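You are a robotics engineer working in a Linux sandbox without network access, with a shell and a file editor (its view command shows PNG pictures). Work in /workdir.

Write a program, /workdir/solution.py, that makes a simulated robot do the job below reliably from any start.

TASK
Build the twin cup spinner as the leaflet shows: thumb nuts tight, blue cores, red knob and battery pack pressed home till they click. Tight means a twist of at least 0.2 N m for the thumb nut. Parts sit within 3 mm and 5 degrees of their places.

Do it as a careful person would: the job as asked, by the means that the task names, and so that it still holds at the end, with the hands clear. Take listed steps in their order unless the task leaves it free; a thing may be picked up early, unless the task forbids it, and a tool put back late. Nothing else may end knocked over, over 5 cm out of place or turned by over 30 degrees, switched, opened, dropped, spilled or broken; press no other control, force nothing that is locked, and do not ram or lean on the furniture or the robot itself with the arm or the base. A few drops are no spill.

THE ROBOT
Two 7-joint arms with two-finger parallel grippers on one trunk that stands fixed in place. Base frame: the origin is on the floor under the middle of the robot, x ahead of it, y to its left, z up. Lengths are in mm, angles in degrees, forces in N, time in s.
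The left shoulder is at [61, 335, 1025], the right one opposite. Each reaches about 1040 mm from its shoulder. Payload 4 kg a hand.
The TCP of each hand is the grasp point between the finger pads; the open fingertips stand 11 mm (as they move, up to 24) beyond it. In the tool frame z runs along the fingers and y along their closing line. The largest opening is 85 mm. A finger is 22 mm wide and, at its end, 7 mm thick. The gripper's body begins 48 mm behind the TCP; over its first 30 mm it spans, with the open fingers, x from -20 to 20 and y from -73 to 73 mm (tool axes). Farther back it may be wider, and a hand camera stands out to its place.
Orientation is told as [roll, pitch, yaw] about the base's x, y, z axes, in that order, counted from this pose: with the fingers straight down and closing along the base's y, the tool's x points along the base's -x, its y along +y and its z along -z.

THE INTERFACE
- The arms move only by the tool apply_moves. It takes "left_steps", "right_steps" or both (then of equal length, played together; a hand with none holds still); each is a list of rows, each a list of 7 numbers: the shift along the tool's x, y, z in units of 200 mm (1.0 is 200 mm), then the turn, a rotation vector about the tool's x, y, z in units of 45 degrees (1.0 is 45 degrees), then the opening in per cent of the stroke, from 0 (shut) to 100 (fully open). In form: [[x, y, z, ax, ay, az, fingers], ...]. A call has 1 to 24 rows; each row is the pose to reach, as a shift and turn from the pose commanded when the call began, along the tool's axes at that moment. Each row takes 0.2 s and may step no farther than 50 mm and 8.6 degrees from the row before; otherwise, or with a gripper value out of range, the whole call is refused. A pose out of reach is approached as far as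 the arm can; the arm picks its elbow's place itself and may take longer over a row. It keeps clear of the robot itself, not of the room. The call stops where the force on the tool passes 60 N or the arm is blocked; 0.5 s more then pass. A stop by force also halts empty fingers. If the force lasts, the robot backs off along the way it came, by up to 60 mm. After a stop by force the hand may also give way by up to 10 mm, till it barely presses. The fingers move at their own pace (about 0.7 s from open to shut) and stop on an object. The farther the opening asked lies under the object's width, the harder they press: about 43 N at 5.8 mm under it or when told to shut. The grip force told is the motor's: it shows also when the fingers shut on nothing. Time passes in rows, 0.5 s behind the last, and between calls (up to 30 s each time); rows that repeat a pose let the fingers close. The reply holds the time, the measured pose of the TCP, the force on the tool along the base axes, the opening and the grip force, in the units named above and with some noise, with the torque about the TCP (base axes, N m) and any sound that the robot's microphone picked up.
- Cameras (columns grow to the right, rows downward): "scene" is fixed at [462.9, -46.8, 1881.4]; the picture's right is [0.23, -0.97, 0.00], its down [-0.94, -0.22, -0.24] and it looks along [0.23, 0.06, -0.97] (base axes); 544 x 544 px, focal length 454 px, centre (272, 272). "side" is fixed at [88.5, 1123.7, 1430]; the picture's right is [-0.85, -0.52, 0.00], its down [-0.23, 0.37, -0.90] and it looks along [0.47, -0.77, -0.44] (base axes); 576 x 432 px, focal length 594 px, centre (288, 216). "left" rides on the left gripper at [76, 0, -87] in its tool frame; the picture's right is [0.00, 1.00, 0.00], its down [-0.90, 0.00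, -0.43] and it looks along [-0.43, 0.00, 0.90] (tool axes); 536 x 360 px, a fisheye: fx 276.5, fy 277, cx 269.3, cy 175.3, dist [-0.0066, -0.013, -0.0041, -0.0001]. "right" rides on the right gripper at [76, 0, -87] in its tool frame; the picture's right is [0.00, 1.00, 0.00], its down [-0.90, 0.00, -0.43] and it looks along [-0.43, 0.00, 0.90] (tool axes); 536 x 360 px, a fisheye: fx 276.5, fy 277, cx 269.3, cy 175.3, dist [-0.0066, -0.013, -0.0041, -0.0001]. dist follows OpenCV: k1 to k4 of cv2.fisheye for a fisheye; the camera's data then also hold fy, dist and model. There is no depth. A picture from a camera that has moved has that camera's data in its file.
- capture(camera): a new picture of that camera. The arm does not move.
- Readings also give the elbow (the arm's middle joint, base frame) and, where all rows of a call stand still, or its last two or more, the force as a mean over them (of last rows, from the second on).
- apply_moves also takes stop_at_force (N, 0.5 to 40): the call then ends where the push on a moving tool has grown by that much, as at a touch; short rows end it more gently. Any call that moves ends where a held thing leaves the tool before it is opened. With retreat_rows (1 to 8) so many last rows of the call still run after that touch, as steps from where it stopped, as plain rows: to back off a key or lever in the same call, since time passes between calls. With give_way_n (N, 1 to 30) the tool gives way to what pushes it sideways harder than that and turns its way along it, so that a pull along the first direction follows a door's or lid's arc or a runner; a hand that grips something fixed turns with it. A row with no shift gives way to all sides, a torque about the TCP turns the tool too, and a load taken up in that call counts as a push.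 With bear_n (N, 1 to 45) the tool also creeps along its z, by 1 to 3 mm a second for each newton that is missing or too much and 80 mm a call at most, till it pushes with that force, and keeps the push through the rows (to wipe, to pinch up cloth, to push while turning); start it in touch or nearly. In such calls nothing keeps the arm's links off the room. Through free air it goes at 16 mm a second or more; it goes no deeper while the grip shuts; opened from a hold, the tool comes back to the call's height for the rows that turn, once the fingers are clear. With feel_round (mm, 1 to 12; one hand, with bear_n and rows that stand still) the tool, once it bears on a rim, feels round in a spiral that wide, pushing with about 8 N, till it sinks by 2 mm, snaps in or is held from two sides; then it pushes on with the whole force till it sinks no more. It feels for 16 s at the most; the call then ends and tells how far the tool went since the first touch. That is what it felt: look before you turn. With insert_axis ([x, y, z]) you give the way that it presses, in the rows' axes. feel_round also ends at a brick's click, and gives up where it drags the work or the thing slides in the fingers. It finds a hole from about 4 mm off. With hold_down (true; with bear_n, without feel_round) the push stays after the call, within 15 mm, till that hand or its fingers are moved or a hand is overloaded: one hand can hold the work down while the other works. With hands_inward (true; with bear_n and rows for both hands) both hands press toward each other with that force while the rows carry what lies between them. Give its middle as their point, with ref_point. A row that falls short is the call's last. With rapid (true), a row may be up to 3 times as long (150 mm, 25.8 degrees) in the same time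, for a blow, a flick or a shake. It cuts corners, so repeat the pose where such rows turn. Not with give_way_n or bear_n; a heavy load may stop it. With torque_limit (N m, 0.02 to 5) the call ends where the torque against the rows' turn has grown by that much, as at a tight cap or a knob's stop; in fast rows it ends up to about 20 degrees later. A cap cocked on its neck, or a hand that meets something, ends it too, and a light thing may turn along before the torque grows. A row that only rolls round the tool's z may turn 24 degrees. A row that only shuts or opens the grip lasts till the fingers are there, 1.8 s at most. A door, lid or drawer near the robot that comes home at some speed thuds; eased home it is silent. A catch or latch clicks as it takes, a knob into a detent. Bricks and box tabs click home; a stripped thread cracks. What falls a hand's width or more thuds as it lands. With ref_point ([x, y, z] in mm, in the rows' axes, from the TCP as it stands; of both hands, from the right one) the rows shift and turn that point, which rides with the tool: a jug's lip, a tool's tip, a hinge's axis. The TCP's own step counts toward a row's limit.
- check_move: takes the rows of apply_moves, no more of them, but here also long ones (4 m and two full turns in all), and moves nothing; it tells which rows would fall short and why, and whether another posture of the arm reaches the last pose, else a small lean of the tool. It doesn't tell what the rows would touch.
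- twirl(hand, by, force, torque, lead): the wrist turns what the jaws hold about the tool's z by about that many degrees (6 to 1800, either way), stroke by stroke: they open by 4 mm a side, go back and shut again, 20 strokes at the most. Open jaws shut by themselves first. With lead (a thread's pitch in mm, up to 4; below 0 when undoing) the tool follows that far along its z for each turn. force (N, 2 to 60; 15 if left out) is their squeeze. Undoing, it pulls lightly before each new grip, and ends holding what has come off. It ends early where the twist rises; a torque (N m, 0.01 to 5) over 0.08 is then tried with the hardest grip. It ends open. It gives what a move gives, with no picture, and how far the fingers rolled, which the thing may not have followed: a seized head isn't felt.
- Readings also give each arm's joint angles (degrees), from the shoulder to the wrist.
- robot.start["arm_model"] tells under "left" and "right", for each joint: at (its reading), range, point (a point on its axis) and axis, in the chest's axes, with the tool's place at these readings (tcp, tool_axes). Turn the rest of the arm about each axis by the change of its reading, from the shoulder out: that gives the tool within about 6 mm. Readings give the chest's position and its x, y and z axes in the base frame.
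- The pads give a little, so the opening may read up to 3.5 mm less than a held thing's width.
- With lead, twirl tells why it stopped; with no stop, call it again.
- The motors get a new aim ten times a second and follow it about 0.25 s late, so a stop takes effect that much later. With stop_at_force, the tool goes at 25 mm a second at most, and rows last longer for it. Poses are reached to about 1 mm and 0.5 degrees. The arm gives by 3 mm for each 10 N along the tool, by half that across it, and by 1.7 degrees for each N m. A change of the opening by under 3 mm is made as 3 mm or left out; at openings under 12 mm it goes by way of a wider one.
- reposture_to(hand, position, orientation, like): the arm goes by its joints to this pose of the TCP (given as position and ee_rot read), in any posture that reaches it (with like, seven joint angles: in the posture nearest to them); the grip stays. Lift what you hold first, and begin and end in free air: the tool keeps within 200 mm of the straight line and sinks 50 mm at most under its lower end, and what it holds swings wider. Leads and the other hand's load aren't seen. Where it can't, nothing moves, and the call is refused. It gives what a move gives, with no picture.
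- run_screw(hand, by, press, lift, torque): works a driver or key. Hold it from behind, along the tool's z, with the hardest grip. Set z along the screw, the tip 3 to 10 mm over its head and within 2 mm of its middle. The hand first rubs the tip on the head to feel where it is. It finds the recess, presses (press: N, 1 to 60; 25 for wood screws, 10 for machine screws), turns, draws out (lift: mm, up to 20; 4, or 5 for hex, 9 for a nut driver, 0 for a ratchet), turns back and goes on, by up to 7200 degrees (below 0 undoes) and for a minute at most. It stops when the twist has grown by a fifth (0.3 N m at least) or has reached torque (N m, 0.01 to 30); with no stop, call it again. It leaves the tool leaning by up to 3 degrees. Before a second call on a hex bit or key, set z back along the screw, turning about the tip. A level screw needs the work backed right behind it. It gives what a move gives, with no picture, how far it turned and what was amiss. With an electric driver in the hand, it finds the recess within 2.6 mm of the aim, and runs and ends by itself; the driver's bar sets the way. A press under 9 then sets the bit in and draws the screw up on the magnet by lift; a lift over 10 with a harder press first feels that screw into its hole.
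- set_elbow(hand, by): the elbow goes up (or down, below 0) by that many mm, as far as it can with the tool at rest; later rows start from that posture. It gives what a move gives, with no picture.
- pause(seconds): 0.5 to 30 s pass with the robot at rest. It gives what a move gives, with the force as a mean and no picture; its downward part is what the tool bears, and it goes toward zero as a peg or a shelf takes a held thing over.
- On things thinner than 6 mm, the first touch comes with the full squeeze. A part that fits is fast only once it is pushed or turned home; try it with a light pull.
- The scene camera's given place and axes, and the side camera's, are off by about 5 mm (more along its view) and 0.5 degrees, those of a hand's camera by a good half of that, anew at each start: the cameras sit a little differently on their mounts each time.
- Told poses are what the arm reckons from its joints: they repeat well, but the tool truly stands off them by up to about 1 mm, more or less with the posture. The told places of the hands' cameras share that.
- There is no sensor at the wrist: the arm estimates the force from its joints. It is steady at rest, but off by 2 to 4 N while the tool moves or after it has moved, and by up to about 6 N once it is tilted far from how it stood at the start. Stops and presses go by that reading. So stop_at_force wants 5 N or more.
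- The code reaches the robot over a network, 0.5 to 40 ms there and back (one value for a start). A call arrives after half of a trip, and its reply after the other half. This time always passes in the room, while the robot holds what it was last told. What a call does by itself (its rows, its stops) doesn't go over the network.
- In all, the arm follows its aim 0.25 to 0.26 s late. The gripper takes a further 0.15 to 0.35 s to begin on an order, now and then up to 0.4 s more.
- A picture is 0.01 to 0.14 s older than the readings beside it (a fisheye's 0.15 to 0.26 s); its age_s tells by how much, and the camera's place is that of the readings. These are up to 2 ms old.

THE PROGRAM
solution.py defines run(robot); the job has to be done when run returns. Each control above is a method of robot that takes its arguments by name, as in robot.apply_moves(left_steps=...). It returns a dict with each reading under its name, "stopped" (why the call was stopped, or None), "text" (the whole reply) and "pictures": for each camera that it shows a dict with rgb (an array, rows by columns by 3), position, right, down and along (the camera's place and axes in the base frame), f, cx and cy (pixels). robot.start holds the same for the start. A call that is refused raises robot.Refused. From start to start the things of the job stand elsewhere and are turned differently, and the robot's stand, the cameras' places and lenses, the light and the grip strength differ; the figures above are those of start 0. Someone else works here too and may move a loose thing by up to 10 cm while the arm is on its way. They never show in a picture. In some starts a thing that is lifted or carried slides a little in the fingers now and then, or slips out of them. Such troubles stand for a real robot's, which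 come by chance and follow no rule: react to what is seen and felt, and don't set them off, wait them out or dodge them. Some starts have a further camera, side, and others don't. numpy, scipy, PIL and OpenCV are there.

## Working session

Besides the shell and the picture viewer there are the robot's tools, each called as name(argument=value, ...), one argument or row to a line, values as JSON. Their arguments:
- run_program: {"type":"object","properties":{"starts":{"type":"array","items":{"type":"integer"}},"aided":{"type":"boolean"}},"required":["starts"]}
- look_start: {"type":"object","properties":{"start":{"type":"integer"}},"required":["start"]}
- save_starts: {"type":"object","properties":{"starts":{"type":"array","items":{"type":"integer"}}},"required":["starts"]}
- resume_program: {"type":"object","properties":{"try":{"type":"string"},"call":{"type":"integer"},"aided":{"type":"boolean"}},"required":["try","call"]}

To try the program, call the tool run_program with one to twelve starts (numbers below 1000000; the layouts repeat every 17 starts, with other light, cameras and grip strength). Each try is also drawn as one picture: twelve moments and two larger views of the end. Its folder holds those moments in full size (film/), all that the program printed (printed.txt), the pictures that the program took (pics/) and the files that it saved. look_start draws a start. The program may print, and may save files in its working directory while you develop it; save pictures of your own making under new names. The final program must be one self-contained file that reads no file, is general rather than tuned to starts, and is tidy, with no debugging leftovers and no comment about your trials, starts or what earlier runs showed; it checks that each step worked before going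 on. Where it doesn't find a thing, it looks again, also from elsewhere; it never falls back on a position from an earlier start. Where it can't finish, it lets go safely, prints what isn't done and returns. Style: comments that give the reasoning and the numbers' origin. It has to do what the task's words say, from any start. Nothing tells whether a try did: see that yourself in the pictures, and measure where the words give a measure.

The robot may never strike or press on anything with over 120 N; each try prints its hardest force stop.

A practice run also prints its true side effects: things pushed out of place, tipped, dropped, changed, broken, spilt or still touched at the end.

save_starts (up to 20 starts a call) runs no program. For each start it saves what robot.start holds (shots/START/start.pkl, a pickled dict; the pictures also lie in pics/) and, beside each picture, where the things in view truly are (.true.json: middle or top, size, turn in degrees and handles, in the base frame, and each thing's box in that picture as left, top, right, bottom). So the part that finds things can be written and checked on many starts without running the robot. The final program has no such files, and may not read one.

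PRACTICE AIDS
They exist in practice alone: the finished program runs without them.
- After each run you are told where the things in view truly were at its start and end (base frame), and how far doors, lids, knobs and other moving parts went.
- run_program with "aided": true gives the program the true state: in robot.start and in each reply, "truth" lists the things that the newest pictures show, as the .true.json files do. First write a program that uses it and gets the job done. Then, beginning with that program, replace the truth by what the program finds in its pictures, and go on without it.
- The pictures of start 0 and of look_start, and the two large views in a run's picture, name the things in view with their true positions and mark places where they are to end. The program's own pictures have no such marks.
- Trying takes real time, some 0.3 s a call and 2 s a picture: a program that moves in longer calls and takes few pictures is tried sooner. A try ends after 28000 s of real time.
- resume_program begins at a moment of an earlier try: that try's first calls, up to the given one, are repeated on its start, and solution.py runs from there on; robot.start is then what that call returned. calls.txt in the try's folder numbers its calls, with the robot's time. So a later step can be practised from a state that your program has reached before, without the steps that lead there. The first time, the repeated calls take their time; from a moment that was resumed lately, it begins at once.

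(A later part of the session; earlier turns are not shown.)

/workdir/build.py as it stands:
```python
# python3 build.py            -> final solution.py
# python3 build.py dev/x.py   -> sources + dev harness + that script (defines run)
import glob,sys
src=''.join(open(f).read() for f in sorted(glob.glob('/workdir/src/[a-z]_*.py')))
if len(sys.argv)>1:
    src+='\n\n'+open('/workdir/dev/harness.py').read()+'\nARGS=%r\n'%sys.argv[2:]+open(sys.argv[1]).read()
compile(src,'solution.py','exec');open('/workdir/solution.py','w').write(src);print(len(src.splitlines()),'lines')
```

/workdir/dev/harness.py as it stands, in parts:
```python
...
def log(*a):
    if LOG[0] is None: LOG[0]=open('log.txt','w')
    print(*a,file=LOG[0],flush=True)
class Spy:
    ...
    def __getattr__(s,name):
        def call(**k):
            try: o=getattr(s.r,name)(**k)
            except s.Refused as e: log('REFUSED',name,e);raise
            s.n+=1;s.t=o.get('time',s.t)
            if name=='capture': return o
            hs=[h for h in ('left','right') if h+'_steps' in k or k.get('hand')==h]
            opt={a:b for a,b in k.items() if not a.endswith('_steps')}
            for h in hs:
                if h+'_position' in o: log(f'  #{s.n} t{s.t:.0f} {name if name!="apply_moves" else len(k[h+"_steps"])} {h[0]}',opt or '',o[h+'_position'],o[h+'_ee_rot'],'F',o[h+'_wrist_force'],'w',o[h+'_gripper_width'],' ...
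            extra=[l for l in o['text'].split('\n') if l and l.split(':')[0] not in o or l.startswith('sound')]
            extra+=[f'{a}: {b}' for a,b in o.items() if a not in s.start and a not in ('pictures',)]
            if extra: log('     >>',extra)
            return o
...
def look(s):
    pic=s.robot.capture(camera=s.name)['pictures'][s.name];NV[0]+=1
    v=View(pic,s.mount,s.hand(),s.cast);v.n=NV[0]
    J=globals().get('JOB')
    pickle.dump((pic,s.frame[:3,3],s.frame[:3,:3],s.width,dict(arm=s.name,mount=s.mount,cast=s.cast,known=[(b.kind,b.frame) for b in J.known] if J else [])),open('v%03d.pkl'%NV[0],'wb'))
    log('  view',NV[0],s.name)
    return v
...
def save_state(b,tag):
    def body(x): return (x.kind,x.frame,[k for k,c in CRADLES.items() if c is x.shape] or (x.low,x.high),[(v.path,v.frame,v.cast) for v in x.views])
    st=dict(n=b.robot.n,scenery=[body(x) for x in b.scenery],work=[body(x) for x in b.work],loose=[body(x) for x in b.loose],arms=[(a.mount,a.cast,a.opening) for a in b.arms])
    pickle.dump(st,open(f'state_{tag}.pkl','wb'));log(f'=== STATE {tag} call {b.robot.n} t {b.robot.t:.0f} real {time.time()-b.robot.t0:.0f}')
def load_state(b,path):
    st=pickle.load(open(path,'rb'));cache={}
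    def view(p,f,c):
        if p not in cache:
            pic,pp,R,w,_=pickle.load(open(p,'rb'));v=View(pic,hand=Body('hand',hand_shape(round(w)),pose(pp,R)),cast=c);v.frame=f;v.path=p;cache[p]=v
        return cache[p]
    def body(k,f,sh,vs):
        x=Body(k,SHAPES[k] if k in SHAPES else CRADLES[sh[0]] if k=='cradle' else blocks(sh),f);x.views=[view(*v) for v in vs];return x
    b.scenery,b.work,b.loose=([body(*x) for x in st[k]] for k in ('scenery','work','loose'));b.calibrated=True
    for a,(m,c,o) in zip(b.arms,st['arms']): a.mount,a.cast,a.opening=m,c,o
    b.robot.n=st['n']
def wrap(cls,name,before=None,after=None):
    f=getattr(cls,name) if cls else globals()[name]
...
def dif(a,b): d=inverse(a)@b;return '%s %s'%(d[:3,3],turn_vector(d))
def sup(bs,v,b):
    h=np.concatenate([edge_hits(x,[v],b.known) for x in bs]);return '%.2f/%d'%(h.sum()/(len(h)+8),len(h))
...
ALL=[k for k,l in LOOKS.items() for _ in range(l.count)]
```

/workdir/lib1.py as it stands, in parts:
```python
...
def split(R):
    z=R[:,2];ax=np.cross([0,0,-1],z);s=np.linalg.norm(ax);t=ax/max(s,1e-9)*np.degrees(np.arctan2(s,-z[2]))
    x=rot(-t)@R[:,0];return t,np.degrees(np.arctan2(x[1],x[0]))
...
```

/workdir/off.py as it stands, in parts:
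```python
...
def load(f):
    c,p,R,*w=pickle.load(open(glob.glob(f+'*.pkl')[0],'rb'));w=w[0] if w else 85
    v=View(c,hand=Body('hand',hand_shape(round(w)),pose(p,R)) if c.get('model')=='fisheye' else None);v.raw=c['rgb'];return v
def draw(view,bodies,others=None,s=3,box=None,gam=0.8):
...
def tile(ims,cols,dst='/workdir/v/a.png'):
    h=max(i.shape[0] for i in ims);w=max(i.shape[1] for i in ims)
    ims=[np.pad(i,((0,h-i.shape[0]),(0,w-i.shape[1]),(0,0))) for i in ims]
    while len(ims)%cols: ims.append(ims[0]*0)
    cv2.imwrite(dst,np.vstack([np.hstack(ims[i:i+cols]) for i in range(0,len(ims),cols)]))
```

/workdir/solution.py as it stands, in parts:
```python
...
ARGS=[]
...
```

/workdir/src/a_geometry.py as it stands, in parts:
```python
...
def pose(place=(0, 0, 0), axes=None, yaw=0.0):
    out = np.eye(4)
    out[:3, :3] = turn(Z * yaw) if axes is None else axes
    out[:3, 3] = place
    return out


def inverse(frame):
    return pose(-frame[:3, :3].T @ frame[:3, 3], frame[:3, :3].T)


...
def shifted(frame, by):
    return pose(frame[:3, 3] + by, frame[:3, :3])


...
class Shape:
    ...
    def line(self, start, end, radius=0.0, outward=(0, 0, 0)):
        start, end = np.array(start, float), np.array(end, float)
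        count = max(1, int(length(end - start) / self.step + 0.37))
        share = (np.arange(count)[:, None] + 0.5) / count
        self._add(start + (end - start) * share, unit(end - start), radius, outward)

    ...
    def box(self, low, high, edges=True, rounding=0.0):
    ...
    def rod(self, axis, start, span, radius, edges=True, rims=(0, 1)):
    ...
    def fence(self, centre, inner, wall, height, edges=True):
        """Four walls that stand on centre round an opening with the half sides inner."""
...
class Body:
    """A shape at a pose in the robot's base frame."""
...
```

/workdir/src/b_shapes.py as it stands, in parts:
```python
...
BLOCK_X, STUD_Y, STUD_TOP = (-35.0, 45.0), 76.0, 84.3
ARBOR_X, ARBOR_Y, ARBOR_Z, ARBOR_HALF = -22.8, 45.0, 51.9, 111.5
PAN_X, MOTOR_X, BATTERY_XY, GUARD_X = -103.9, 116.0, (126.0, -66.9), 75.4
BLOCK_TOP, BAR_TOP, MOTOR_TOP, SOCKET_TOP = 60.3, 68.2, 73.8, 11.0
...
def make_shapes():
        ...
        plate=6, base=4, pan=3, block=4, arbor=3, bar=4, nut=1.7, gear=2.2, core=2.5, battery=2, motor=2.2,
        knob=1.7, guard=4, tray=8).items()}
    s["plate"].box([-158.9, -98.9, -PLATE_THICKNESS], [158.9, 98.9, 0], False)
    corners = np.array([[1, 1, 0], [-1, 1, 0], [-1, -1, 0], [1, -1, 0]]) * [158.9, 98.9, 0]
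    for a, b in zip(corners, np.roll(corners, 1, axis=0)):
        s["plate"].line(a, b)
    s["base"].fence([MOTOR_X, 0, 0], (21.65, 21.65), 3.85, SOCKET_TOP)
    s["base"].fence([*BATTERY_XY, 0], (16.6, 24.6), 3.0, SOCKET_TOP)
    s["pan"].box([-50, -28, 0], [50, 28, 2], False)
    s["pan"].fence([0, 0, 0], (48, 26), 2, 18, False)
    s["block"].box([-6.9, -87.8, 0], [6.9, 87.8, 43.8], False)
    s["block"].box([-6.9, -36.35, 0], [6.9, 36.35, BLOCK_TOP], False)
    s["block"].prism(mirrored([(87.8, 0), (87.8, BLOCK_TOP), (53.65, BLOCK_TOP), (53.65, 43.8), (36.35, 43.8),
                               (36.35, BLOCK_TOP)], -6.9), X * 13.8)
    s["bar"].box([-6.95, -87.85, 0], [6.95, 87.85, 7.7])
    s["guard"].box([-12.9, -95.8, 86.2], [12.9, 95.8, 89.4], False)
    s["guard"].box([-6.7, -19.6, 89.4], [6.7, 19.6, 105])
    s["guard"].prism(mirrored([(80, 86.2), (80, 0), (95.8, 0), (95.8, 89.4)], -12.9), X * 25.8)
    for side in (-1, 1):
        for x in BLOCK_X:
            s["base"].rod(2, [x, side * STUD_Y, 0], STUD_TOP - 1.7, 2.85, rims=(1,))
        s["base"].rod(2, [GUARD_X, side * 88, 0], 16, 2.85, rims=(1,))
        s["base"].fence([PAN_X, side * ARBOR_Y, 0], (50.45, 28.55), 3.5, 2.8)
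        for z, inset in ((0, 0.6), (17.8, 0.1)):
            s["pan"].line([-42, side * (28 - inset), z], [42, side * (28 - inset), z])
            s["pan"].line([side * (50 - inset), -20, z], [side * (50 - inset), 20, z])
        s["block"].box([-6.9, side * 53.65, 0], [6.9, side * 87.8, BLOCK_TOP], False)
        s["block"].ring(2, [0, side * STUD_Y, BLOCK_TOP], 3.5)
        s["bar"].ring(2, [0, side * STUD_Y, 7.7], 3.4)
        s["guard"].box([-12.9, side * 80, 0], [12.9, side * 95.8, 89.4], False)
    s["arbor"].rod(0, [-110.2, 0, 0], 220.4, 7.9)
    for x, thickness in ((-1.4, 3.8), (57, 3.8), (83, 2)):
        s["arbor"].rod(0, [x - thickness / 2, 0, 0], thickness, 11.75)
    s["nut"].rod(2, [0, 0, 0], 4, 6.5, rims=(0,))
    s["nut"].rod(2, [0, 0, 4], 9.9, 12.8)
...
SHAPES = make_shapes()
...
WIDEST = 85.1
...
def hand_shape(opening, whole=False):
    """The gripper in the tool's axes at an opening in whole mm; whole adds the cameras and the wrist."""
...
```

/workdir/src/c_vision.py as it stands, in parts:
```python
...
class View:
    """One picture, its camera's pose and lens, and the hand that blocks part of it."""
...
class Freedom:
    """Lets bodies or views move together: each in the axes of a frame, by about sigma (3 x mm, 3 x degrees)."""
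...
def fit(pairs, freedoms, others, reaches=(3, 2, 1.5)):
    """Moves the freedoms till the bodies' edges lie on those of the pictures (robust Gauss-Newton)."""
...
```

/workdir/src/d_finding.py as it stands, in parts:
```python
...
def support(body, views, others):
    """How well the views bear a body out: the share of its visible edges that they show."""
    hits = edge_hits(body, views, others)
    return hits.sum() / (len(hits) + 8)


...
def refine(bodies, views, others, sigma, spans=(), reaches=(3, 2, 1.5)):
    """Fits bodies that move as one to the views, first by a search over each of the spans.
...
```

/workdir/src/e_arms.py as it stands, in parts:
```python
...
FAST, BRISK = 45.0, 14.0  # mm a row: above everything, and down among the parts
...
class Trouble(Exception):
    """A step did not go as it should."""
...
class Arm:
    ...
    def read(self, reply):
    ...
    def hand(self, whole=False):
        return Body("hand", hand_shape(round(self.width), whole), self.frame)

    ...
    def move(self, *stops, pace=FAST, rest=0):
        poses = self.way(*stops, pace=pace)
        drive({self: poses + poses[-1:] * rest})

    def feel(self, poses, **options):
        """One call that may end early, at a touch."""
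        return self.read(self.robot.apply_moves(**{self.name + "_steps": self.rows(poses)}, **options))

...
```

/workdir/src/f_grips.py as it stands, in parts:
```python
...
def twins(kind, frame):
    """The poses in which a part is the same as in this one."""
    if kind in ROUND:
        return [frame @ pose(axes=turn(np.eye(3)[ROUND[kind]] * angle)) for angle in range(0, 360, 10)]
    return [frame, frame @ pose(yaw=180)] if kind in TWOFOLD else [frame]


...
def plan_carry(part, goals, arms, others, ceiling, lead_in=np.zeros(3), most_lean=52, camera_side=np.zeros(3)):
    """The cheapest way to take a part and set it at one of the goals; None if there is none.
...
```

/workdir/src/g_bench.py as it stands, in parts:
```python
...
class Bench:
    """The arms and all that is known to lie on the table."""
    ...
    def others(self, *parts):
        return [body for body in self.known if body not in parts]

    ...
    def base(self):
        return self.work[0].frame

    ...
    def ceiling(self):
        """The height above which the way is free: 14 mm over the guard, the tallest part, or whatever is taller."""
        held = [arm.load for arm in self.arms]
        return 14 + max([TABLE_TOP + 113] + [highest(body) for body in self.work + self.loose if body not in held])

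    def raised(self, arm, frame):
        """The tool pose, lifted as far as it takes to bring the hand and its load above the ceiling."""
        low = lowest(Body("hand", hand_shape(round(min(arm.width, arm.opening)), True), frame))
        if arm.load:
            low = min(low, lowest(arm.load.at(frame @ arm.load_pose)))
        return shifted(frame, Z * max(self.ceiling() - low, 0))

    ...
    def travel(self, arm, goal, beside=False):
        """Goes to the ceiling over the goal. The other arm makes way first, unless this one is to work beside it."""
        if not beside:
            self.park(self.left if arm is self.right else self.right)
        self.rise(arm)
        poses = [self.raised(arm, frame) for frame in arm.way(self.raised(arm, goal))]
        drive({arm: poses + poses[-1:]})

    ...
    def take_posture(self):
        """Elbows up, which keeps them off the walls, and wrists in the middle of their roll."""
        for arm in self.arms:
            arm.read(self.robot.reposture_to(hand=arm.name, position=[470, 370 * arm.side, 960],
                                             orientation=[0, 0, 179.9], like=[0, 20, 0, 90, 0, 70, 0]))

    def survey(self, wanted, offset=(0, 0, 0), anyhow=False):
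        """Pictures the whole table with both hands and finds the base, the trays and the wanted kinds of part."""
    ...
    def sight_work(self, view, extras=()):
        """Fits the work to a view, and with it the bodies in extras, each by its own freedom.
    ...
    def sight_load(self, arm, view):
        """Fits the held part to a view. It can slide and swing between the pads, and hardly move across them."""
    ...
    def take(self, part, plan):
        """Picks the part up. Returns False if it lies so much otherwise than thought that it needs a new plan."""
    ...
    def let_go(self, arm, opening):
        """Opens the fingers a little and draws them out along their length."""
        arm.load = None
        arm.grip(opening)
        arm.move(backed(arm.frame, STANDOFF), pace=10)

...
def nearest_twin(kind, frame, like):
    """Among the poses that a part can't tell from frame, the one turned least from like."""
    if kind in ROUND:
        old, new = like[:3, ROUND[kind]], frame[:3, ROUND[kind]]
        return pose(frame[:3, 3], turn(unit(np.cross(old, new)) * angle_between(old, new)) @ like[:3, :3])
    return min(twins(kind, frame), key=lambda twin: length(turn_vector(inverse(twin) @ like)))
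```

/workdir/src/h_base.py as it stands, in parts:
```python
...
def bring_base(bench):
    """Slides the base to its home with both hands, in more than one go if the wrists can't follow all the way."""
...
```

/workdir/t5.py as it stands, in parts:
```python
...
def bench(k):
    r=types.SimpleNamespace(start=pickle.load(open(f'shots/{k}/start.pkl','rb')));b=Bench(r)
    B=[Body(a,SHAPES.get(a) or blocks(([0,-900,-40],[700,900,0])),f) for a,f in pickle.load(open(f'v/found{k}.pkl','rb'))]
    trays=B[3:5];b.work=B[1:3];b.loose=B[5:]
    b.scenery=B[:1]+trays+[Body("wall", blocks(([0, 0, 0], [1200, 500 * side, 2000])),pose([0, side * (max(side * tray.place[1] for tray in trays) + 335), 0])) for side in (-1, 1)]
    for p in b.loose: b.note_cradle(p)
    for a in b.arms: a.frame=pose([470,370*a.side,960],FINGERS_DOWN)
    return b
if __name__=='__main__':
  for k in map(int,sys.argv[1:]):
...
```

View /workdir/runs/011_start0/film.png

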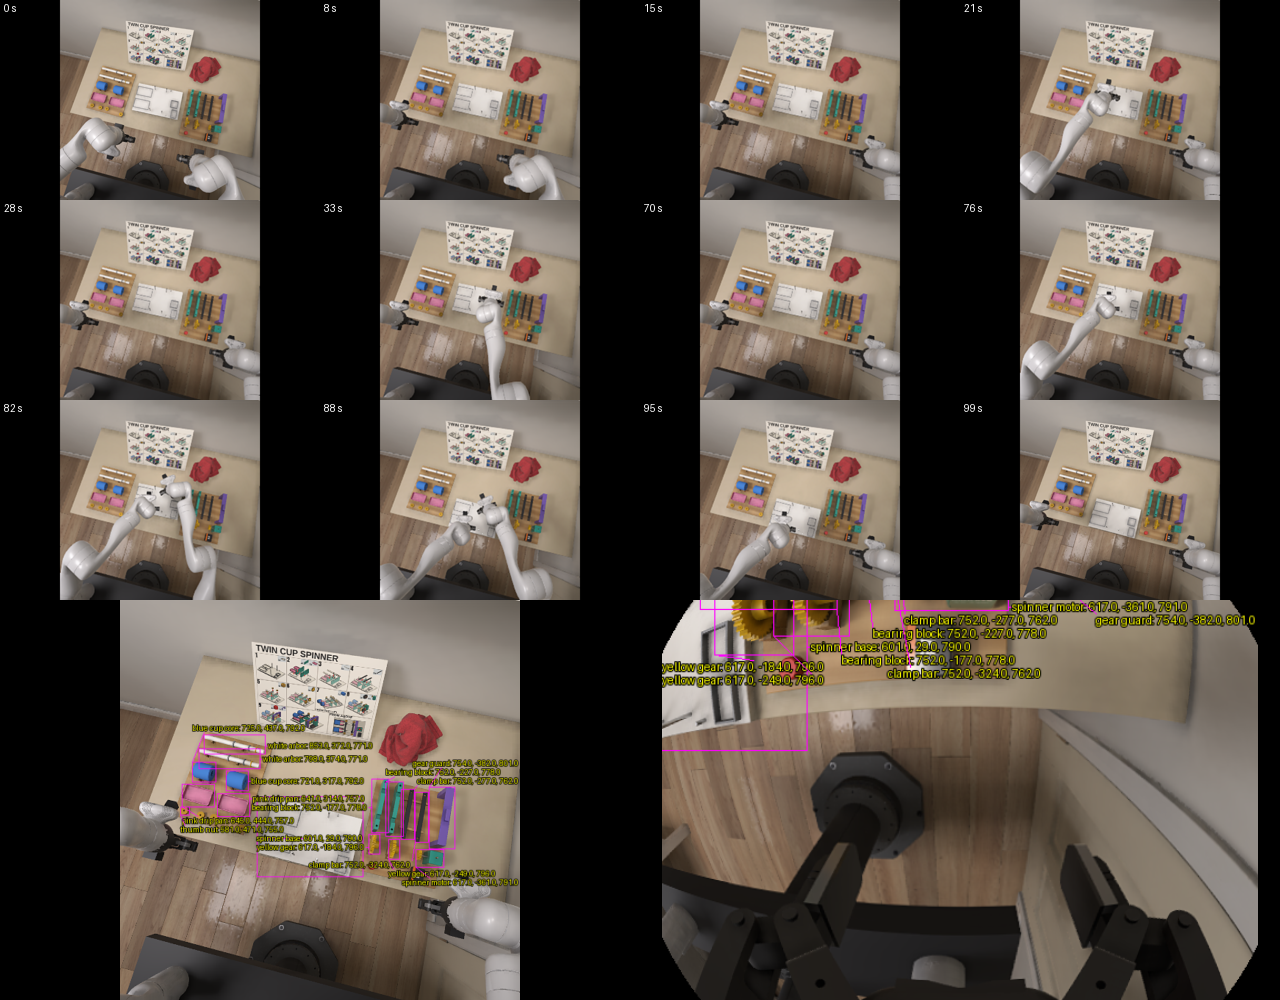

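```bash
cd /workdir
cat > src/i_seats.py <<'E'


# ---------------------------------------------------------------- fitting one part

class Seat:
    """A part's place, on the base or on a host part; the way in to it; and how far short of it the part engages."""

    def __init__(self, kind, place, entry, way=-Z, host=None, clicks=False, most_lean=30, short=0.0):
        self.kind, self.place, self.entry, self.way, self.host = kind, place, entry, way, host
        self.clicks, self.most_lean, self.short = clicks, most_lean, short
        self.part = None

    def frame(self, bench):
        if self.host:
            return nearest_twin(self.host.kind, self.host.part.frame, bench.base) @ pose(self.place)
        return bench.base @ pose(self.place)

    def direction(self, bench):
        return self.frame(bench)[:3, :3] @ self.way

    def play(self, bench):
        """What a host can do on its own: an arbor has 2 mm of end play, and all else under 1 mm."""
        if not self.host:
            return []
        part = self.host.part
        sigma = [2, 0.4, 0.2, 0, 0.2, 0.4] if part.kind == "arbor" else [0.5, 0.5, 0.3, 0, 0, 1]
        return [Freedom(sigma, [part], [pose(part.place, bench.base[:3, :3])])]

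    def tool(self, bench, arm, back=0.0):
        """The tool pose that has the arm's load in line with this seat and back mm short of it."""
        goal = nearest_twin(self.kind, self.frame(bench), arm.load.frame)
        return shifted(goal, -back * self.direction(bench)) @ inverse(arm.load_pose)

    def left_to_go(self, bench, part):
        return (self.frame(bench)[:3, 3] - part.place) @ self.direction(bench)


def leaflet():
    """The seats in the leaflet's order; of two alike the far one comes first, while the way to it is free."""
    sides = (1, -1)
    arbors = [Seat("arbor", (ARBOR_X, side * ARBOR_Y, ARBOR_Z), 20) for side in sides]
    motor = Seat("motor", (MOTOR_X, 0, 0), 17)
    return [
        *(Seat("pan", (PAN_X, side * ARBOR_Y, 0), 2.8) for side in sides),
        *(Seat("block", (x, 0, 0), STUD_TOP) for x in BLOCK_X),
        *arbors,
        *(Seat("bar", (x, 0, BLOCK_TOP), STUD_TOP - BLOCK_TOP) for x in BLOCK_X),
        *(Seat("nut", (x, side * STUD_Y, BAR_TOP), STUD_TOP - BAR_TOP, most_lean=1) for x in BLOCK_X for side in sides),
        *(Seat("gear", (84, 0, 0), ARBOR_HALF - 84, -X, arbor) for arbor in arbors),
        *(Seat("core", (-76, 0, 0), ARBOR_HALF - 76, X, arbor, clicks=True) for arbor in arbors),
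        Seat("battery", (*BATTERY_XY, 0), SOCKET_TOP, clicks=True),
        motor,
        Seat("knob", (0, 0, MOTOR_TOP), 11.4, host=motor, clicks=True),
        Seat("guard", (GUARD_X, 0, 0), 16),
    ]


HOVER = 16.0  # The part is first lined up this far before it engages.


def plan_fitting(bench, seat, part):
    way = seat.direction(bench)
    # A part that goes on sideways hides its seat unless the camera is ahead of it.
    return plan_carry(part, twins(seat.kind, seat.frame(bench)), bench.arms, bench.others(bench_part(bench, part)),
                      bench.ceiling(), -way * (seat.entry + HOVER), seat.most_lean, 2 * way * [1, 1, 0])


def bench_part(bench, part):
    return getattr(part, "original", part)


def fetch(bench, seat):
    """Takes up a part for the seat in a grip that serves to fit it."""
    for _ in range(8):
        parts = [part for part in bench.loose if part.kind == seat.kind]
        if not parts:
            raise Trouble(f"no {seat.kind} is to be seen")
        plans = [(plan, part) for part in parts for plan in [plan_fitting(bench, seat, part)] if plan]
        if not plans:
            raise Trouble(f"no grip on the {seat.kind} serves")
        plan, part = min(plans, key=lambda pair: pair[0].cost)
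        if bench.take(part, plan):
            return plan
    raise Trouble(f"the {seat.kind} could not be taken")


def line_up(bench, arm, seat):
    """Brings the load to just before its seat, by what the hand's camera shows of both.

    Each step goes the way that the part will, so that the joints' friction lags alike and drops out.
    """
    for back in (HOVER, HOVER / 2):
        arm.move(seat.tool(bench, arm, seat.entry + back), pace=BRISK, rest=1)
        view = arm.look()
        bench.sight_work(view, seat.play(bench))
        bench.sight_load(arm, view)
    arm.move(seat.tool(bench, arm, seat.entry + 3), pace=3)


def slide_home(bench, arm, seat, force=8):
    """Feeds the load along its way till it is home or held up; slowly where it engages and where it lands."""
    here = seat.left_to_go(bench, arm.load)
    backs, end = [here], seat.short - 3
    while backs[-1] > end and len(backs) < 25:
        slow = backs[-1] > seat.entry - 3 or backs[-1] < seat.short + 6
        backs.append(backs[-1] - (1.5 if slow else 5))
    arm.feel([seat.tool(bench, arm, back) for back in backs[1:]], stop_at_force=force)
    if backs[-1] > end and not arm.reply["stopped"]:
        return slide_home(bench, arm, seat, force)
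    return seat.left_to_go(bench, arm.load)


def fit_part(bench, seat):
    plan = fetch(bench, seat)
    arm, part = plan.arm, plan.arm.load
    bench.travel(arm, shifted(plan.goal, -(seat.entry + HOVER) * seat.direction(bench)) @ plan.grip)
    line_up(bench, arm, seat)
    left = slide_home(bench, arm, seat)
    if left > seat.short + 2:
        raise Trouble(f"the {seat.kind} is held up {left:.1f} mm short")
    bench.let_go(arm, plan.release_opening)
    accept(bench, arm, seat, part)


def accept(bench, arm, seat, part):
    """Looks whether the part sits in its place, and if so counts it to the work."""
    arm.opening = WIDEST
    arm.move(bench.raised(arm, arm.frame), pace=25, rest=2)
    view = arm.look()
    bench.sight_work(view, seat.play(bench))
    goal = part.frame = nearest_twin(seat.kind, seat.frame(bench), part.frame)
    refine([part], [view], bench.others(part), [2, 2, 2, 1.5, 1.5, 2], [[3, 3, 0, 0, 0, 0]])
    log('accept', seat.kind, dif(goal, part.frame), sup([part], view, bench))
    part.frame = goal
    bench.loose.remove(part)
    bench.work.append(part)
    seat.part = part
E
python3 - <<'E'
import re
p='/workdir/dev/harness.py';s=open(p).read()
s=s.replace("""            if extra: log(""","""            extra=[e for e in extra if 'joints allow' not in e]
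            if extra: log(""")
s=s.replace("st=dict(n=b.robot.n,","st=dict(n=b.robot.n,seats=[b.work.index(s.part) if s.part in b.work else None for s in globals().get('SEATS',[])],")
s=s.replace("    b.robot.n=st['n']","    b.robot.n=st['n']\n    for s,i in zip(globals().get('SEATS',[]),st.get('seats',[])): s.part=None if i is None else b.work[i]")
s=s.replace("log(f'  #{s.n} t{s.t:.0f} {name if name!=\"apply_moves\" else len(k[h+\"_steps\"])} {h[0]}',opt or '',o[h+'_position'],o[h+'_ee_rot'],'F',o[h+'_wrist_force'],'w',o[h+'_gripper_width'],'q',[round(x) for x in o[h+'_joint angles']],o['stopped'] or '')",
"log(f'  #{s.n} t{s.t:.0f} {name if name!=\"apply_moves\" else len(k[h+\"_steps\"])} {h[0]}',opt or '',*o[h+'_position'],'|',*o[h+'_ee_rot'],'F',*o[h+'_wrist_force'],'w',o[h+'_gripper_width'],o['stopped'] or '')")
s=s.replace("if 'joints allow' not in e","if 'joints allow' not in e and 'mean force' not in e")
open(p,'w').write(s)
E
cat > dev/job.py <<'E'
def run(robot):
    global JOB,SEATS
    b=JOB=Bench(Spy(robot));SEATS=leaflet()
    try:
        if ARGS[0]!='-': load_state(b,'/workdir/runs/'+ARGS[0])
        else:
            b.take_posture();b.survey(ALL);save_state(b,'survey')
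            bring_base(b);save_state(b,'base')
        for n,s in enumerate(SEATS[:int(ARGS[1])]):
            if s.part: continue
            log('--- seat',n,s.kind);fit_part(b,s);save_state(b,f'{n}')
    except Exception: log(traceback.format_exc());print(traceback.format_exc())
E
python3 build.py dev/job.py 011_start0/state_base.pkl 8; tail -3 runs/011_start0/calls.txt
```

```text
1811 lines
44 96.4 s apply_moves
45 96.4 s capture
46 99.1 s apply_moves
```

resume_program(
  try="011_start0",
  call=45,
)

```text
start 0: the program ran to its end; ended at 118 s after 15 calls; force stops 0; side effects: tt pan1 is still touched; picture: runs/012_start0/film.png
truly, at the start (base frame, mm): spinner base middle [718.0, 40.0, 790.0], turned -89.0 degrees; pink drip pan middle [645.0, 444.0, 757.0], turned -92.0 degrees; bearing block middle [752.0, -177.0, 778.0], turned -90.0 degrees; clamp bar middle [752.0, -277.0, 762.0], turned -90.0 degrees; white arbor middle [798.0, 374.0, 771.0], turned -111.0 degrees; yellow gear middle [617.0, -184.0, 796.0], turned 92.0 degrees; pink drip pan middle [641.0, 314.0, 757.0], turned -92.0 degrees; bearing block middle [752.0, -227.0, 778.0], turned -90.0 degrees; clamp bar middle [752.0, -324.0, 762.0], turned -90.0 degrees; white arbor middle [853.0, 372.0, 771.0], turned -111.0 degrees; yellow gear middle [617.0, -249.0, 796.0], turned 92.0 degrees; spinner motor middle [617.0, -361.0, 791.0], turned -90.0 degrees; gear guard middle [754.0, -382.0, 801.0], turned -90.0 degrees; blue cup core middle [725.0, 437.0, 792.0], turned 114.0 degrees; blue cup core middle [721.0, 317.0, 792.0], turned 112.0 degrees; thumb nut middle [581.0, 471.0, 755.0], turned -92.0 degrees
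truly, at the end (base frame, mm): spinner base middle [601.0, 29.0, 790.0], turned -91.0 degrees; pink drip pan middle [645.0, 444.0, 757.0], turned -92.0 degrees; bearing block middle [752.0, -177.0, 778.0], turned -90.0 degrees; clamp bar middle [752.0, -277.0, 762.0], turned -90.0 degrees; white arbor middle [798.0, 374.0, 771.0], turned -115.0 degrees; yellow gear middle [617.0, -184.0, 796.0], turned 92.0 degrees; pink drip pan middle [642.0, 132.0, 770.0], turned -91.0 degrees; bearing block middle [752.0, -227.0, 778.0], turned -90.0 degrees; clamp bar middle [752.0, -324.0, 762.0], turned -90.0 degrees; white arbor middle [853.0, 372.0, 771.0], turned -115.0 degrees; yellow gear middle [617.0, -249.0, 796.0], turned 92.0 degrees; spinner motor middle [617.0, -361.0, 791.0], turned -90.0 degrees; gear guard middle [754.0, -382.0, 801.0], turned -90.0 degrees; blue cup core middle [725.0, 437.0, 792.0], turned 179.0 degrees; blue cup core middle [721.0, 317.0, 792.0], turned 179.0 degrees; thumb nut middle [581.0, 471.0, 755.0], turned -92.0 degrees
Traceback (most recent call last):
  File "solution.py", line 1810, in run
    log('--- seat',n,s.kind);fit_part(b,s);save_state(b,f'{n}')
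                             ~~~~~~~~^^^^^
  File "solution.py", line 1698, in fit_part
    raise Trouble(f"the {seat.kind} is held up {left:.1f} mm short")
<run_path>.Trouble: the pan is held up 3.4 mm short
```

```bash
cd /workdir && cat runs/012_start0/log.txt; cat > sv.py <<'E'
# show saved views with the model drawn: sv.py rundir n1 n2 .. [-s scale] [-b x0,y0,x1,y1] [-n]
from off import *
import sys
a=sys.argv[1:];s=2;box=None;plain=False;cols=2
if '-s' in a: i=a.index('-s');s=float(a[i+1]);del a[i:i+2]
if '-c' in a: i=a.index('-c');cols=int(a[i+1]);del a[i:i+2]
if '-b' in a: i=a.index('-b');box=list(map(int,a[i+1].split(',')));del a[i:i+2]
if '-n' in a: a.remove('-n');plain=True
def view(d,n):
    pic,p,R,w,m=pickle.load(open(glob.glob(f'/workdir/runs/{d}*/v{int(n):03d}.pkl')[0],'rb'))
    v=View(pic,m['mount'],Body('hand',hand_shape(round(w)),pose(p,R)),m['cast']);v.raw=pic['rgb']
    return v,[Body(k,SHAPES[k],f) for k,f in m['known'] if k in SHAPES]
if __name__=='__main__':
    ims=[]
    for n in a[1:]:
        v,B=view(a[0],n);ims.append(draw(v,[] if plain else B,None,s,box))
    tile(ims,min(cols,len(ims)))
E
python3 sv.py 012 1 2 3 4 -s 1.6
```

```text
--- seat 0 pan
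plan pan left cost 2.2 w 2.0 open 16/13 at [-49.   0.   7.] | lean 0 roll -1 far 587 | lean 0 roll -1 far 642 1.6s
plan pan left cost 2.4 w 2.0 open 16/13 at [49. -0.  7.] | lean 0 roll -2 far 590 | lean 0 roll -1 far 642 1.5s
  #46 t102 7 l  640.0 264.7 879.0 | 0.2 0.0 178.5 F 0.2 2.7 0.7 w 85.1 
  view 1 left
review pan [641.23 313.7  748.11] y88.4 t0.0 moved [-0.41  0.27  0.  ] [-0.   -0.   -0.21] 0.74/82 0.1s
  #48 t104 6 l  639.7 265.1 814.0 | -0.2 -0.2 178.6 F 0.7 1.0 -0.4 w 16.0 
  view 2 left
review pan [641.25 313.88 748.08] y88.3 t0.0 moved [ 0.19 -0.02 -0.03] [-0.  -0.  -0.1] 0.70/73 0.0s
  #50 t106 6 l {'stop_at_force': 10} 639.6 265.1 779.3 | -0.2 -0.2 178.0 F 1.2 0.8 0.5 w 16.0 
  #51 t107 1 l  639.6 265.1 779.3 | -0.3 0.3 178.0 F 0.9 1.9 0.2 w 2.7 
  #52 t108 4 l  640.1 264.5 794.8 | -0.3 0.3 178.0 F 2.2 1.8 -0.8 w 2.7 
  #53 t110 5 l  639.6 265.2 898.8 | -0.1 0.0 178.0 F 0.0 2.0 0.0 w 2.7 
  #54 t112 6 l  648.5 83.9 898.6 | 0.1 0.1 179.1 F 1.5 1.8 -1.7 w 2.7 
  #55 t114 8 l  647.6 85.6 806.0 | 0.1 0.1 179.2 F 0.7 1.6 -1.2 w 2.7 
  view 3 left
work [601.32  28.98 756.3 ] y-90.9 t0.0 moved [ 1.2  -0.26  0.26] [ 0.01 -0.02  0.01] 0.74/440 0.2s
load pan moved (tool axes) [4.87 0.01 2.36] [-0.02 -1.29 -0.07] 0.66/52 0.0s
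  #57 t115 2 l  641.5 82.6 800.8 | -0.2 1.2 179.1 F 1.2 -0.4 -0.6 w 2.7 
  view 4 left
work [600.51  28.92 755.78] y-90.9 t0.1 moved [ 0.07 -0.82 -0.51] [ 0.05  0.02 -0.06] 0.73/415 0.2s
load pan moved (tool axes) [ 0.12 -0.02 -0.69] [ 0.03  0.63 -0.  ] 0.64/52 0.0s
  #59 t116 3 l  640.6 83.3 794.4 | 0.0 0.7 179.1 F 0.8 0.7 -0.1 w 2.7 
  #60 t118 6 l {'stop_at_force': 8} 641.6 83.3 792.1 | -0.1 0.7 179.1 F 0.2 1.5 2.0 w 2.7 stopped in row 6 (left hand): the force on the tool changed by as much as was asked; the commanded pose now lies on the row's line, as far along as the tool got
     >> ["stopped in row 6 (left hand): the force on the tool changed by as much as was asked; the commanded pose now lies on the row's line, as far along as the tool got"]
Traceback (most recent call last):
  File "solution.py", line 1810, in run
    log('--- seat',n,s.kind);fit_part(b,s);save_state(b,f'{n}')
                             ~~~~~~~~^^^^^
  File "solution.py", line 1698, in fit_part
    raise Trouble(f"the {seat.kind} is held up {left:.1f} mm short")
<run_path>.Trouble: the pan is held up 3.4 mm short
```

View /workdir/v/a.png

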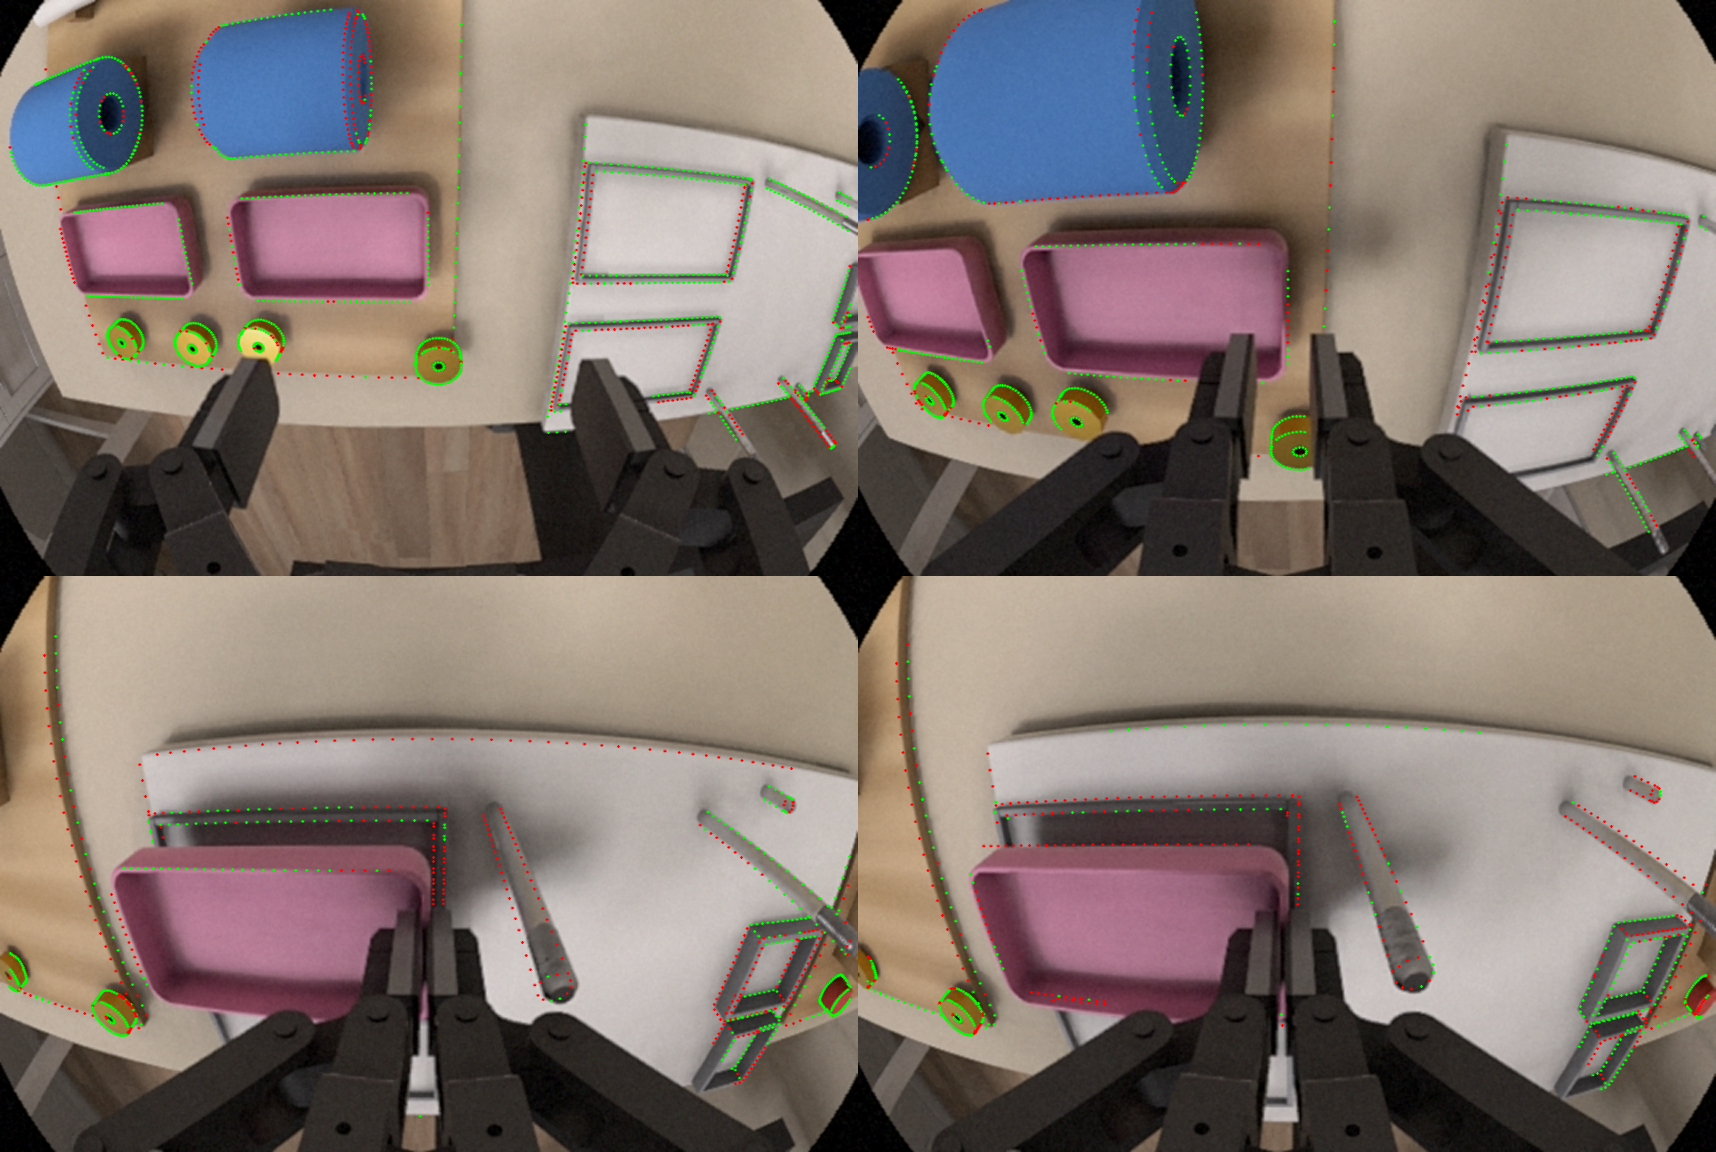

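```bash
cd /workdir && cat m3.py | head -40; python3 sv.py 012 2 3 -s 4.5 -b 60,130,300,290 -n -c 1
```

```text
from dims import *
import sys
_,M=pickle.load(open('m1.pkl','rb'))
def views(h,names):
    out=[]
    for n in names:
        v=load(f'runs/00{n[0]}_start0/{n[1:]}');v.frame=v.told@M[h];out.append(v)
    return out
def measure(vs,maker,d,frames,keys,sig=(3,3,.5,.01,.01,2),others=(),show=None,s=3,reaches=(4,3,3,2,2,1.5,1.5),srch=(4,4,0,0,0,2),gam=.7):
    pairs=[];fr=[];makers={};groups=[]
    owns=[Freedom([.5,.5,.5,.05,.05,.07],[v],[v.hand.frame]) for v in vs]
    bodies=[Body('x',maker(d),F) for F in frames]
    for b in bodies:
        makers[b]=maker;f=Freedom(sig,[b],[b.frame]);fr.append(f);pp=[(v,b) for v in vs]
        if srch: search(pp,f,srch,bodies+list(others));f.total*=0
        pairs+=pp
    fitdims(pairs,owns+fr,makers,d,keys,bodies+list(others),reaches)
    for b in bodies: print(b.place,turn_vector(b.frame))
    ims=[]
    for i in show or range(len(vs)):
        v=vs[i];px=np.vstack([v.project(carry(b.frame,np.vstack(b.shape.hulls()))) for b in bodies]);lo=np.maximum(px.min(0)-12,0);hi=np.minimum(px.max(0)+12,v.size)
        ims.append(draw(v,bodies,bodies+list(others),min(s,620/max(hi-lo)),(*lo,*hi),gam))
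    return bodies,ims
# long parts lie along y, origin at the middle of the underside
def block(d):
    s=Shape(4);L,T,H,n0,n1,nz=d['L'],d['T'],d['H'],d['nv']-d['nw'],d['nv']+d['nw'],d['nz']
    s.box([-T,-L,0],[T,L,nz],False)
    for a,b in ((-L,-n1),(-n0,n0),(n1,L)): s.box([-T,a,0],[T,b,H],False)
    half=[(L,0),(L,H),(n1,H),(n1,nz),(n0,nz),(n0,H)]
    s.prism([(-T,a,b) for a,b in half]+[(-T,-a,b) for a,b in half[::-1]],X*2*T)
    for k in (-1,1): s.ring(2,[0,k*d['hv'],H],d['hr'])
    return s
def bar(d):
    s=Shape(4);s.box([-d['T'],-d['L'],0],[d['T'],d['L'],d['H']])
    for k in (-1,1): s.ring(2,[0,k*d['hv'],d['H']],d['hr'])
    return s
def guard(d):
    s=Shape(4);L,T,H,li,zi=d['L'],d['T'],d['H'],d['li'],d['zi']
    s.box([-T,-L,zi],[T,L,H],False)
    for k in (-1,1): s.box([-T,k*li,0],[T,k*L,H],False)
```

View /workdir/v/a.png

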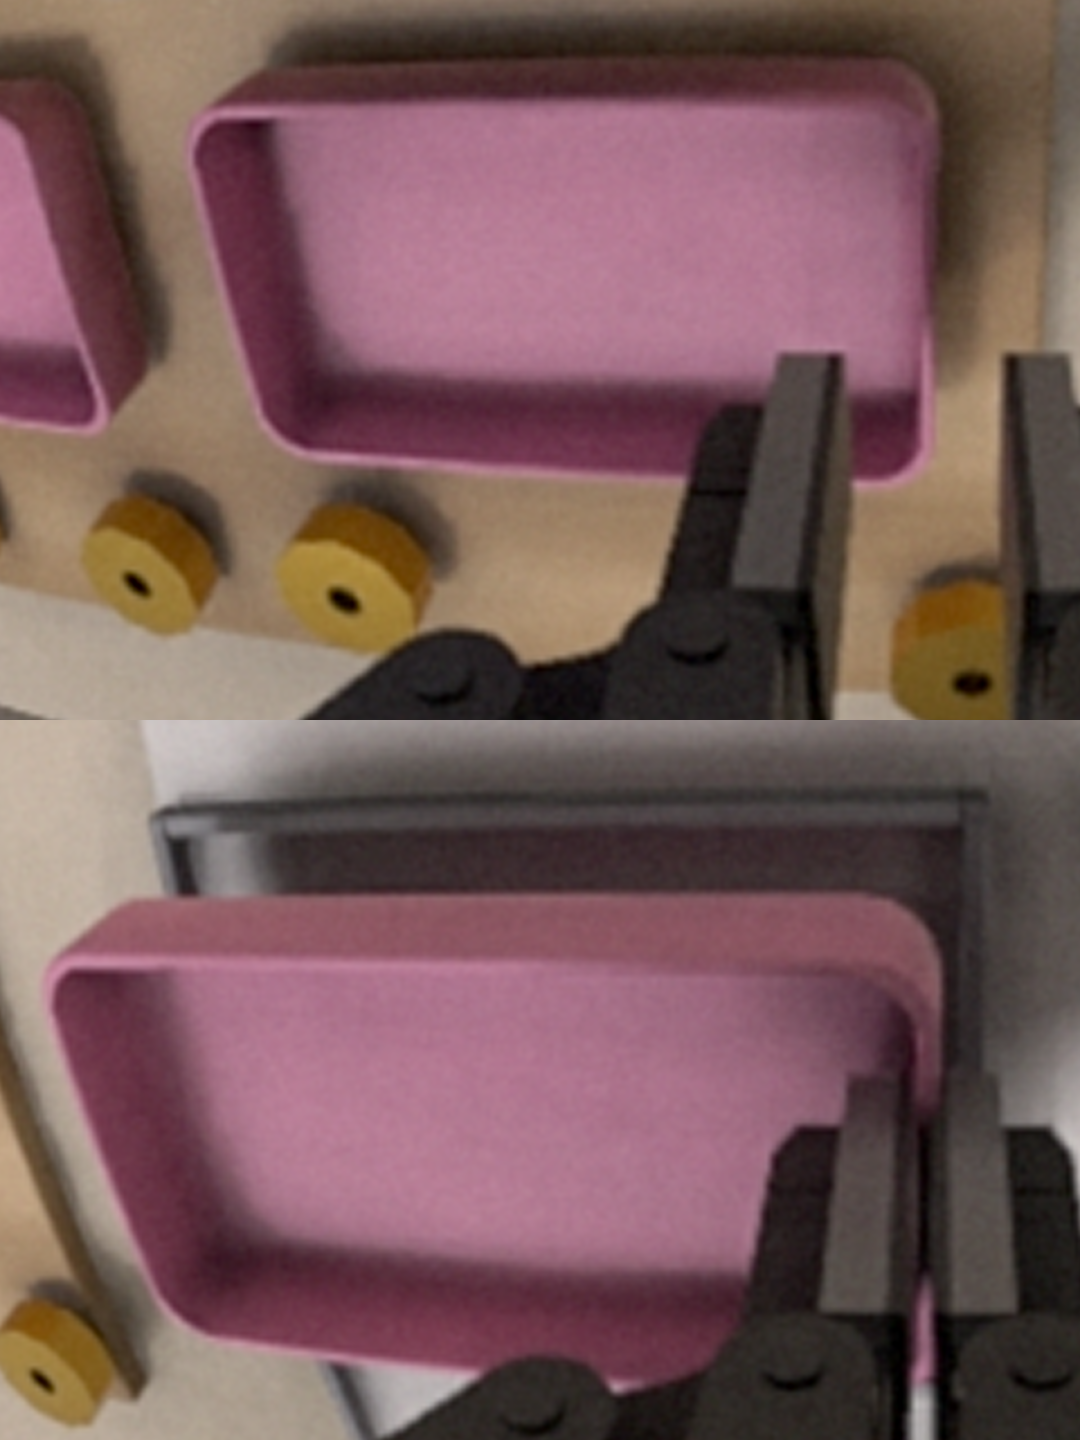

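```bash
cd /workdir && python3 - <<'E'
p='src/b_shapes.py';s=open(p).read()
s=s.replace("""    s["pan"].box([-50, -28, 0], [50, 28, 2], False)
    s["pan"].fence([0, 0, 0], (48, 26), 2, 18, False)
""","""    for half in ([49.9, 21, 0], [43, 27.9, 0], [47.6, 25.6, 0]):
        s["pan"].box(np.negative(half), half + 2 * Z, False)
    for z, radius in ((0.2, 6.8), (17.9, 6.9), (17.9, 5.3)):
        angles = np.radians([quarter + step for quarter in range(0, 360, 90) for step in (0, 22, 45, 68, 90)])
        rim = np.repeat([[43, 21, z], [-43, 21, z], [-43, -21, z], [43, -21, z]], 5, 0)
        rim[:, :2] += radius * np.stack([np.cos(angles), np.sin(angles)], 1)
        for a, b in zip(rim, np.roll(rim, 1, axis=0)):
            s["pan"].line(a, b)
""")
s=s.replace("""        for z, inset in ((0, 0.6), (17.8, 0.1)):
            s["pan"].line([-42, side * (28 - inset), z], [42, side * (28 - inset), z])
            s["pan"].line([side * (50 - inset), -20, z], [side * (50 - inset), 20, z])
""","""        s["pan"].box([-45, side * 26.3, 0], [45, side * 27.9, 18], False)
        s["pan"].box([side * 48.3, -23, 0], [side * 49.9, 23, 18], False)
        for end in (-1, 1):
            s["pan"].rod(2, [end * 46.6, side * 24.6, 0], 18, 1.8, False)
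""")
open(p,'w').write(s)
E
cat > q1.py <<'E'
from sv import *
ims=[]
for n in (1,2,3,4):
    v,B=view('012',n)
    if n==3: P0=inverse(v.hand.frame)@[b for b in B if b.kind=='pan'][0].frame
    p=[b for b in B if b.kind=='pan'][0]
    if n==4: p.frame=v.hand.frame@P0
    f0=p.frame;fr=Freedom([2,2,2,1,1,1],[p],[p.frame]);fit([(v,p)],[fr],B);print(fr.total,fr.doubt,support(p,[v],B))
    ims.append(draw(v,[p],B,3.2,(50,110,310,300)))
tile(ims,2)
E
python3 q1.py
```

```text
[-0.56  0.99 -1.74  0.51  0.31 -0.03] [0.17 0.45 0.88 0.7  0.62 0.3 ] 0.7001856502732773
[ 0.16  1.25 -1.97  0.9   0.28 -0.02] [0.22 0.35 0.54 0.46 0.58 0.34] 0.6012387122864901
[-0.23  2.1  -1.6   2.1   0.2  -0.21] [0.28 0.35 0.69 0.51 0.68 0.37] 0.6662807438521776
[-0.13  1.13 -1.33  0.03  0.37  0.22] [0.3  0.48 0.57 0.63 0.53 0.33] 0.5361246410201093
```

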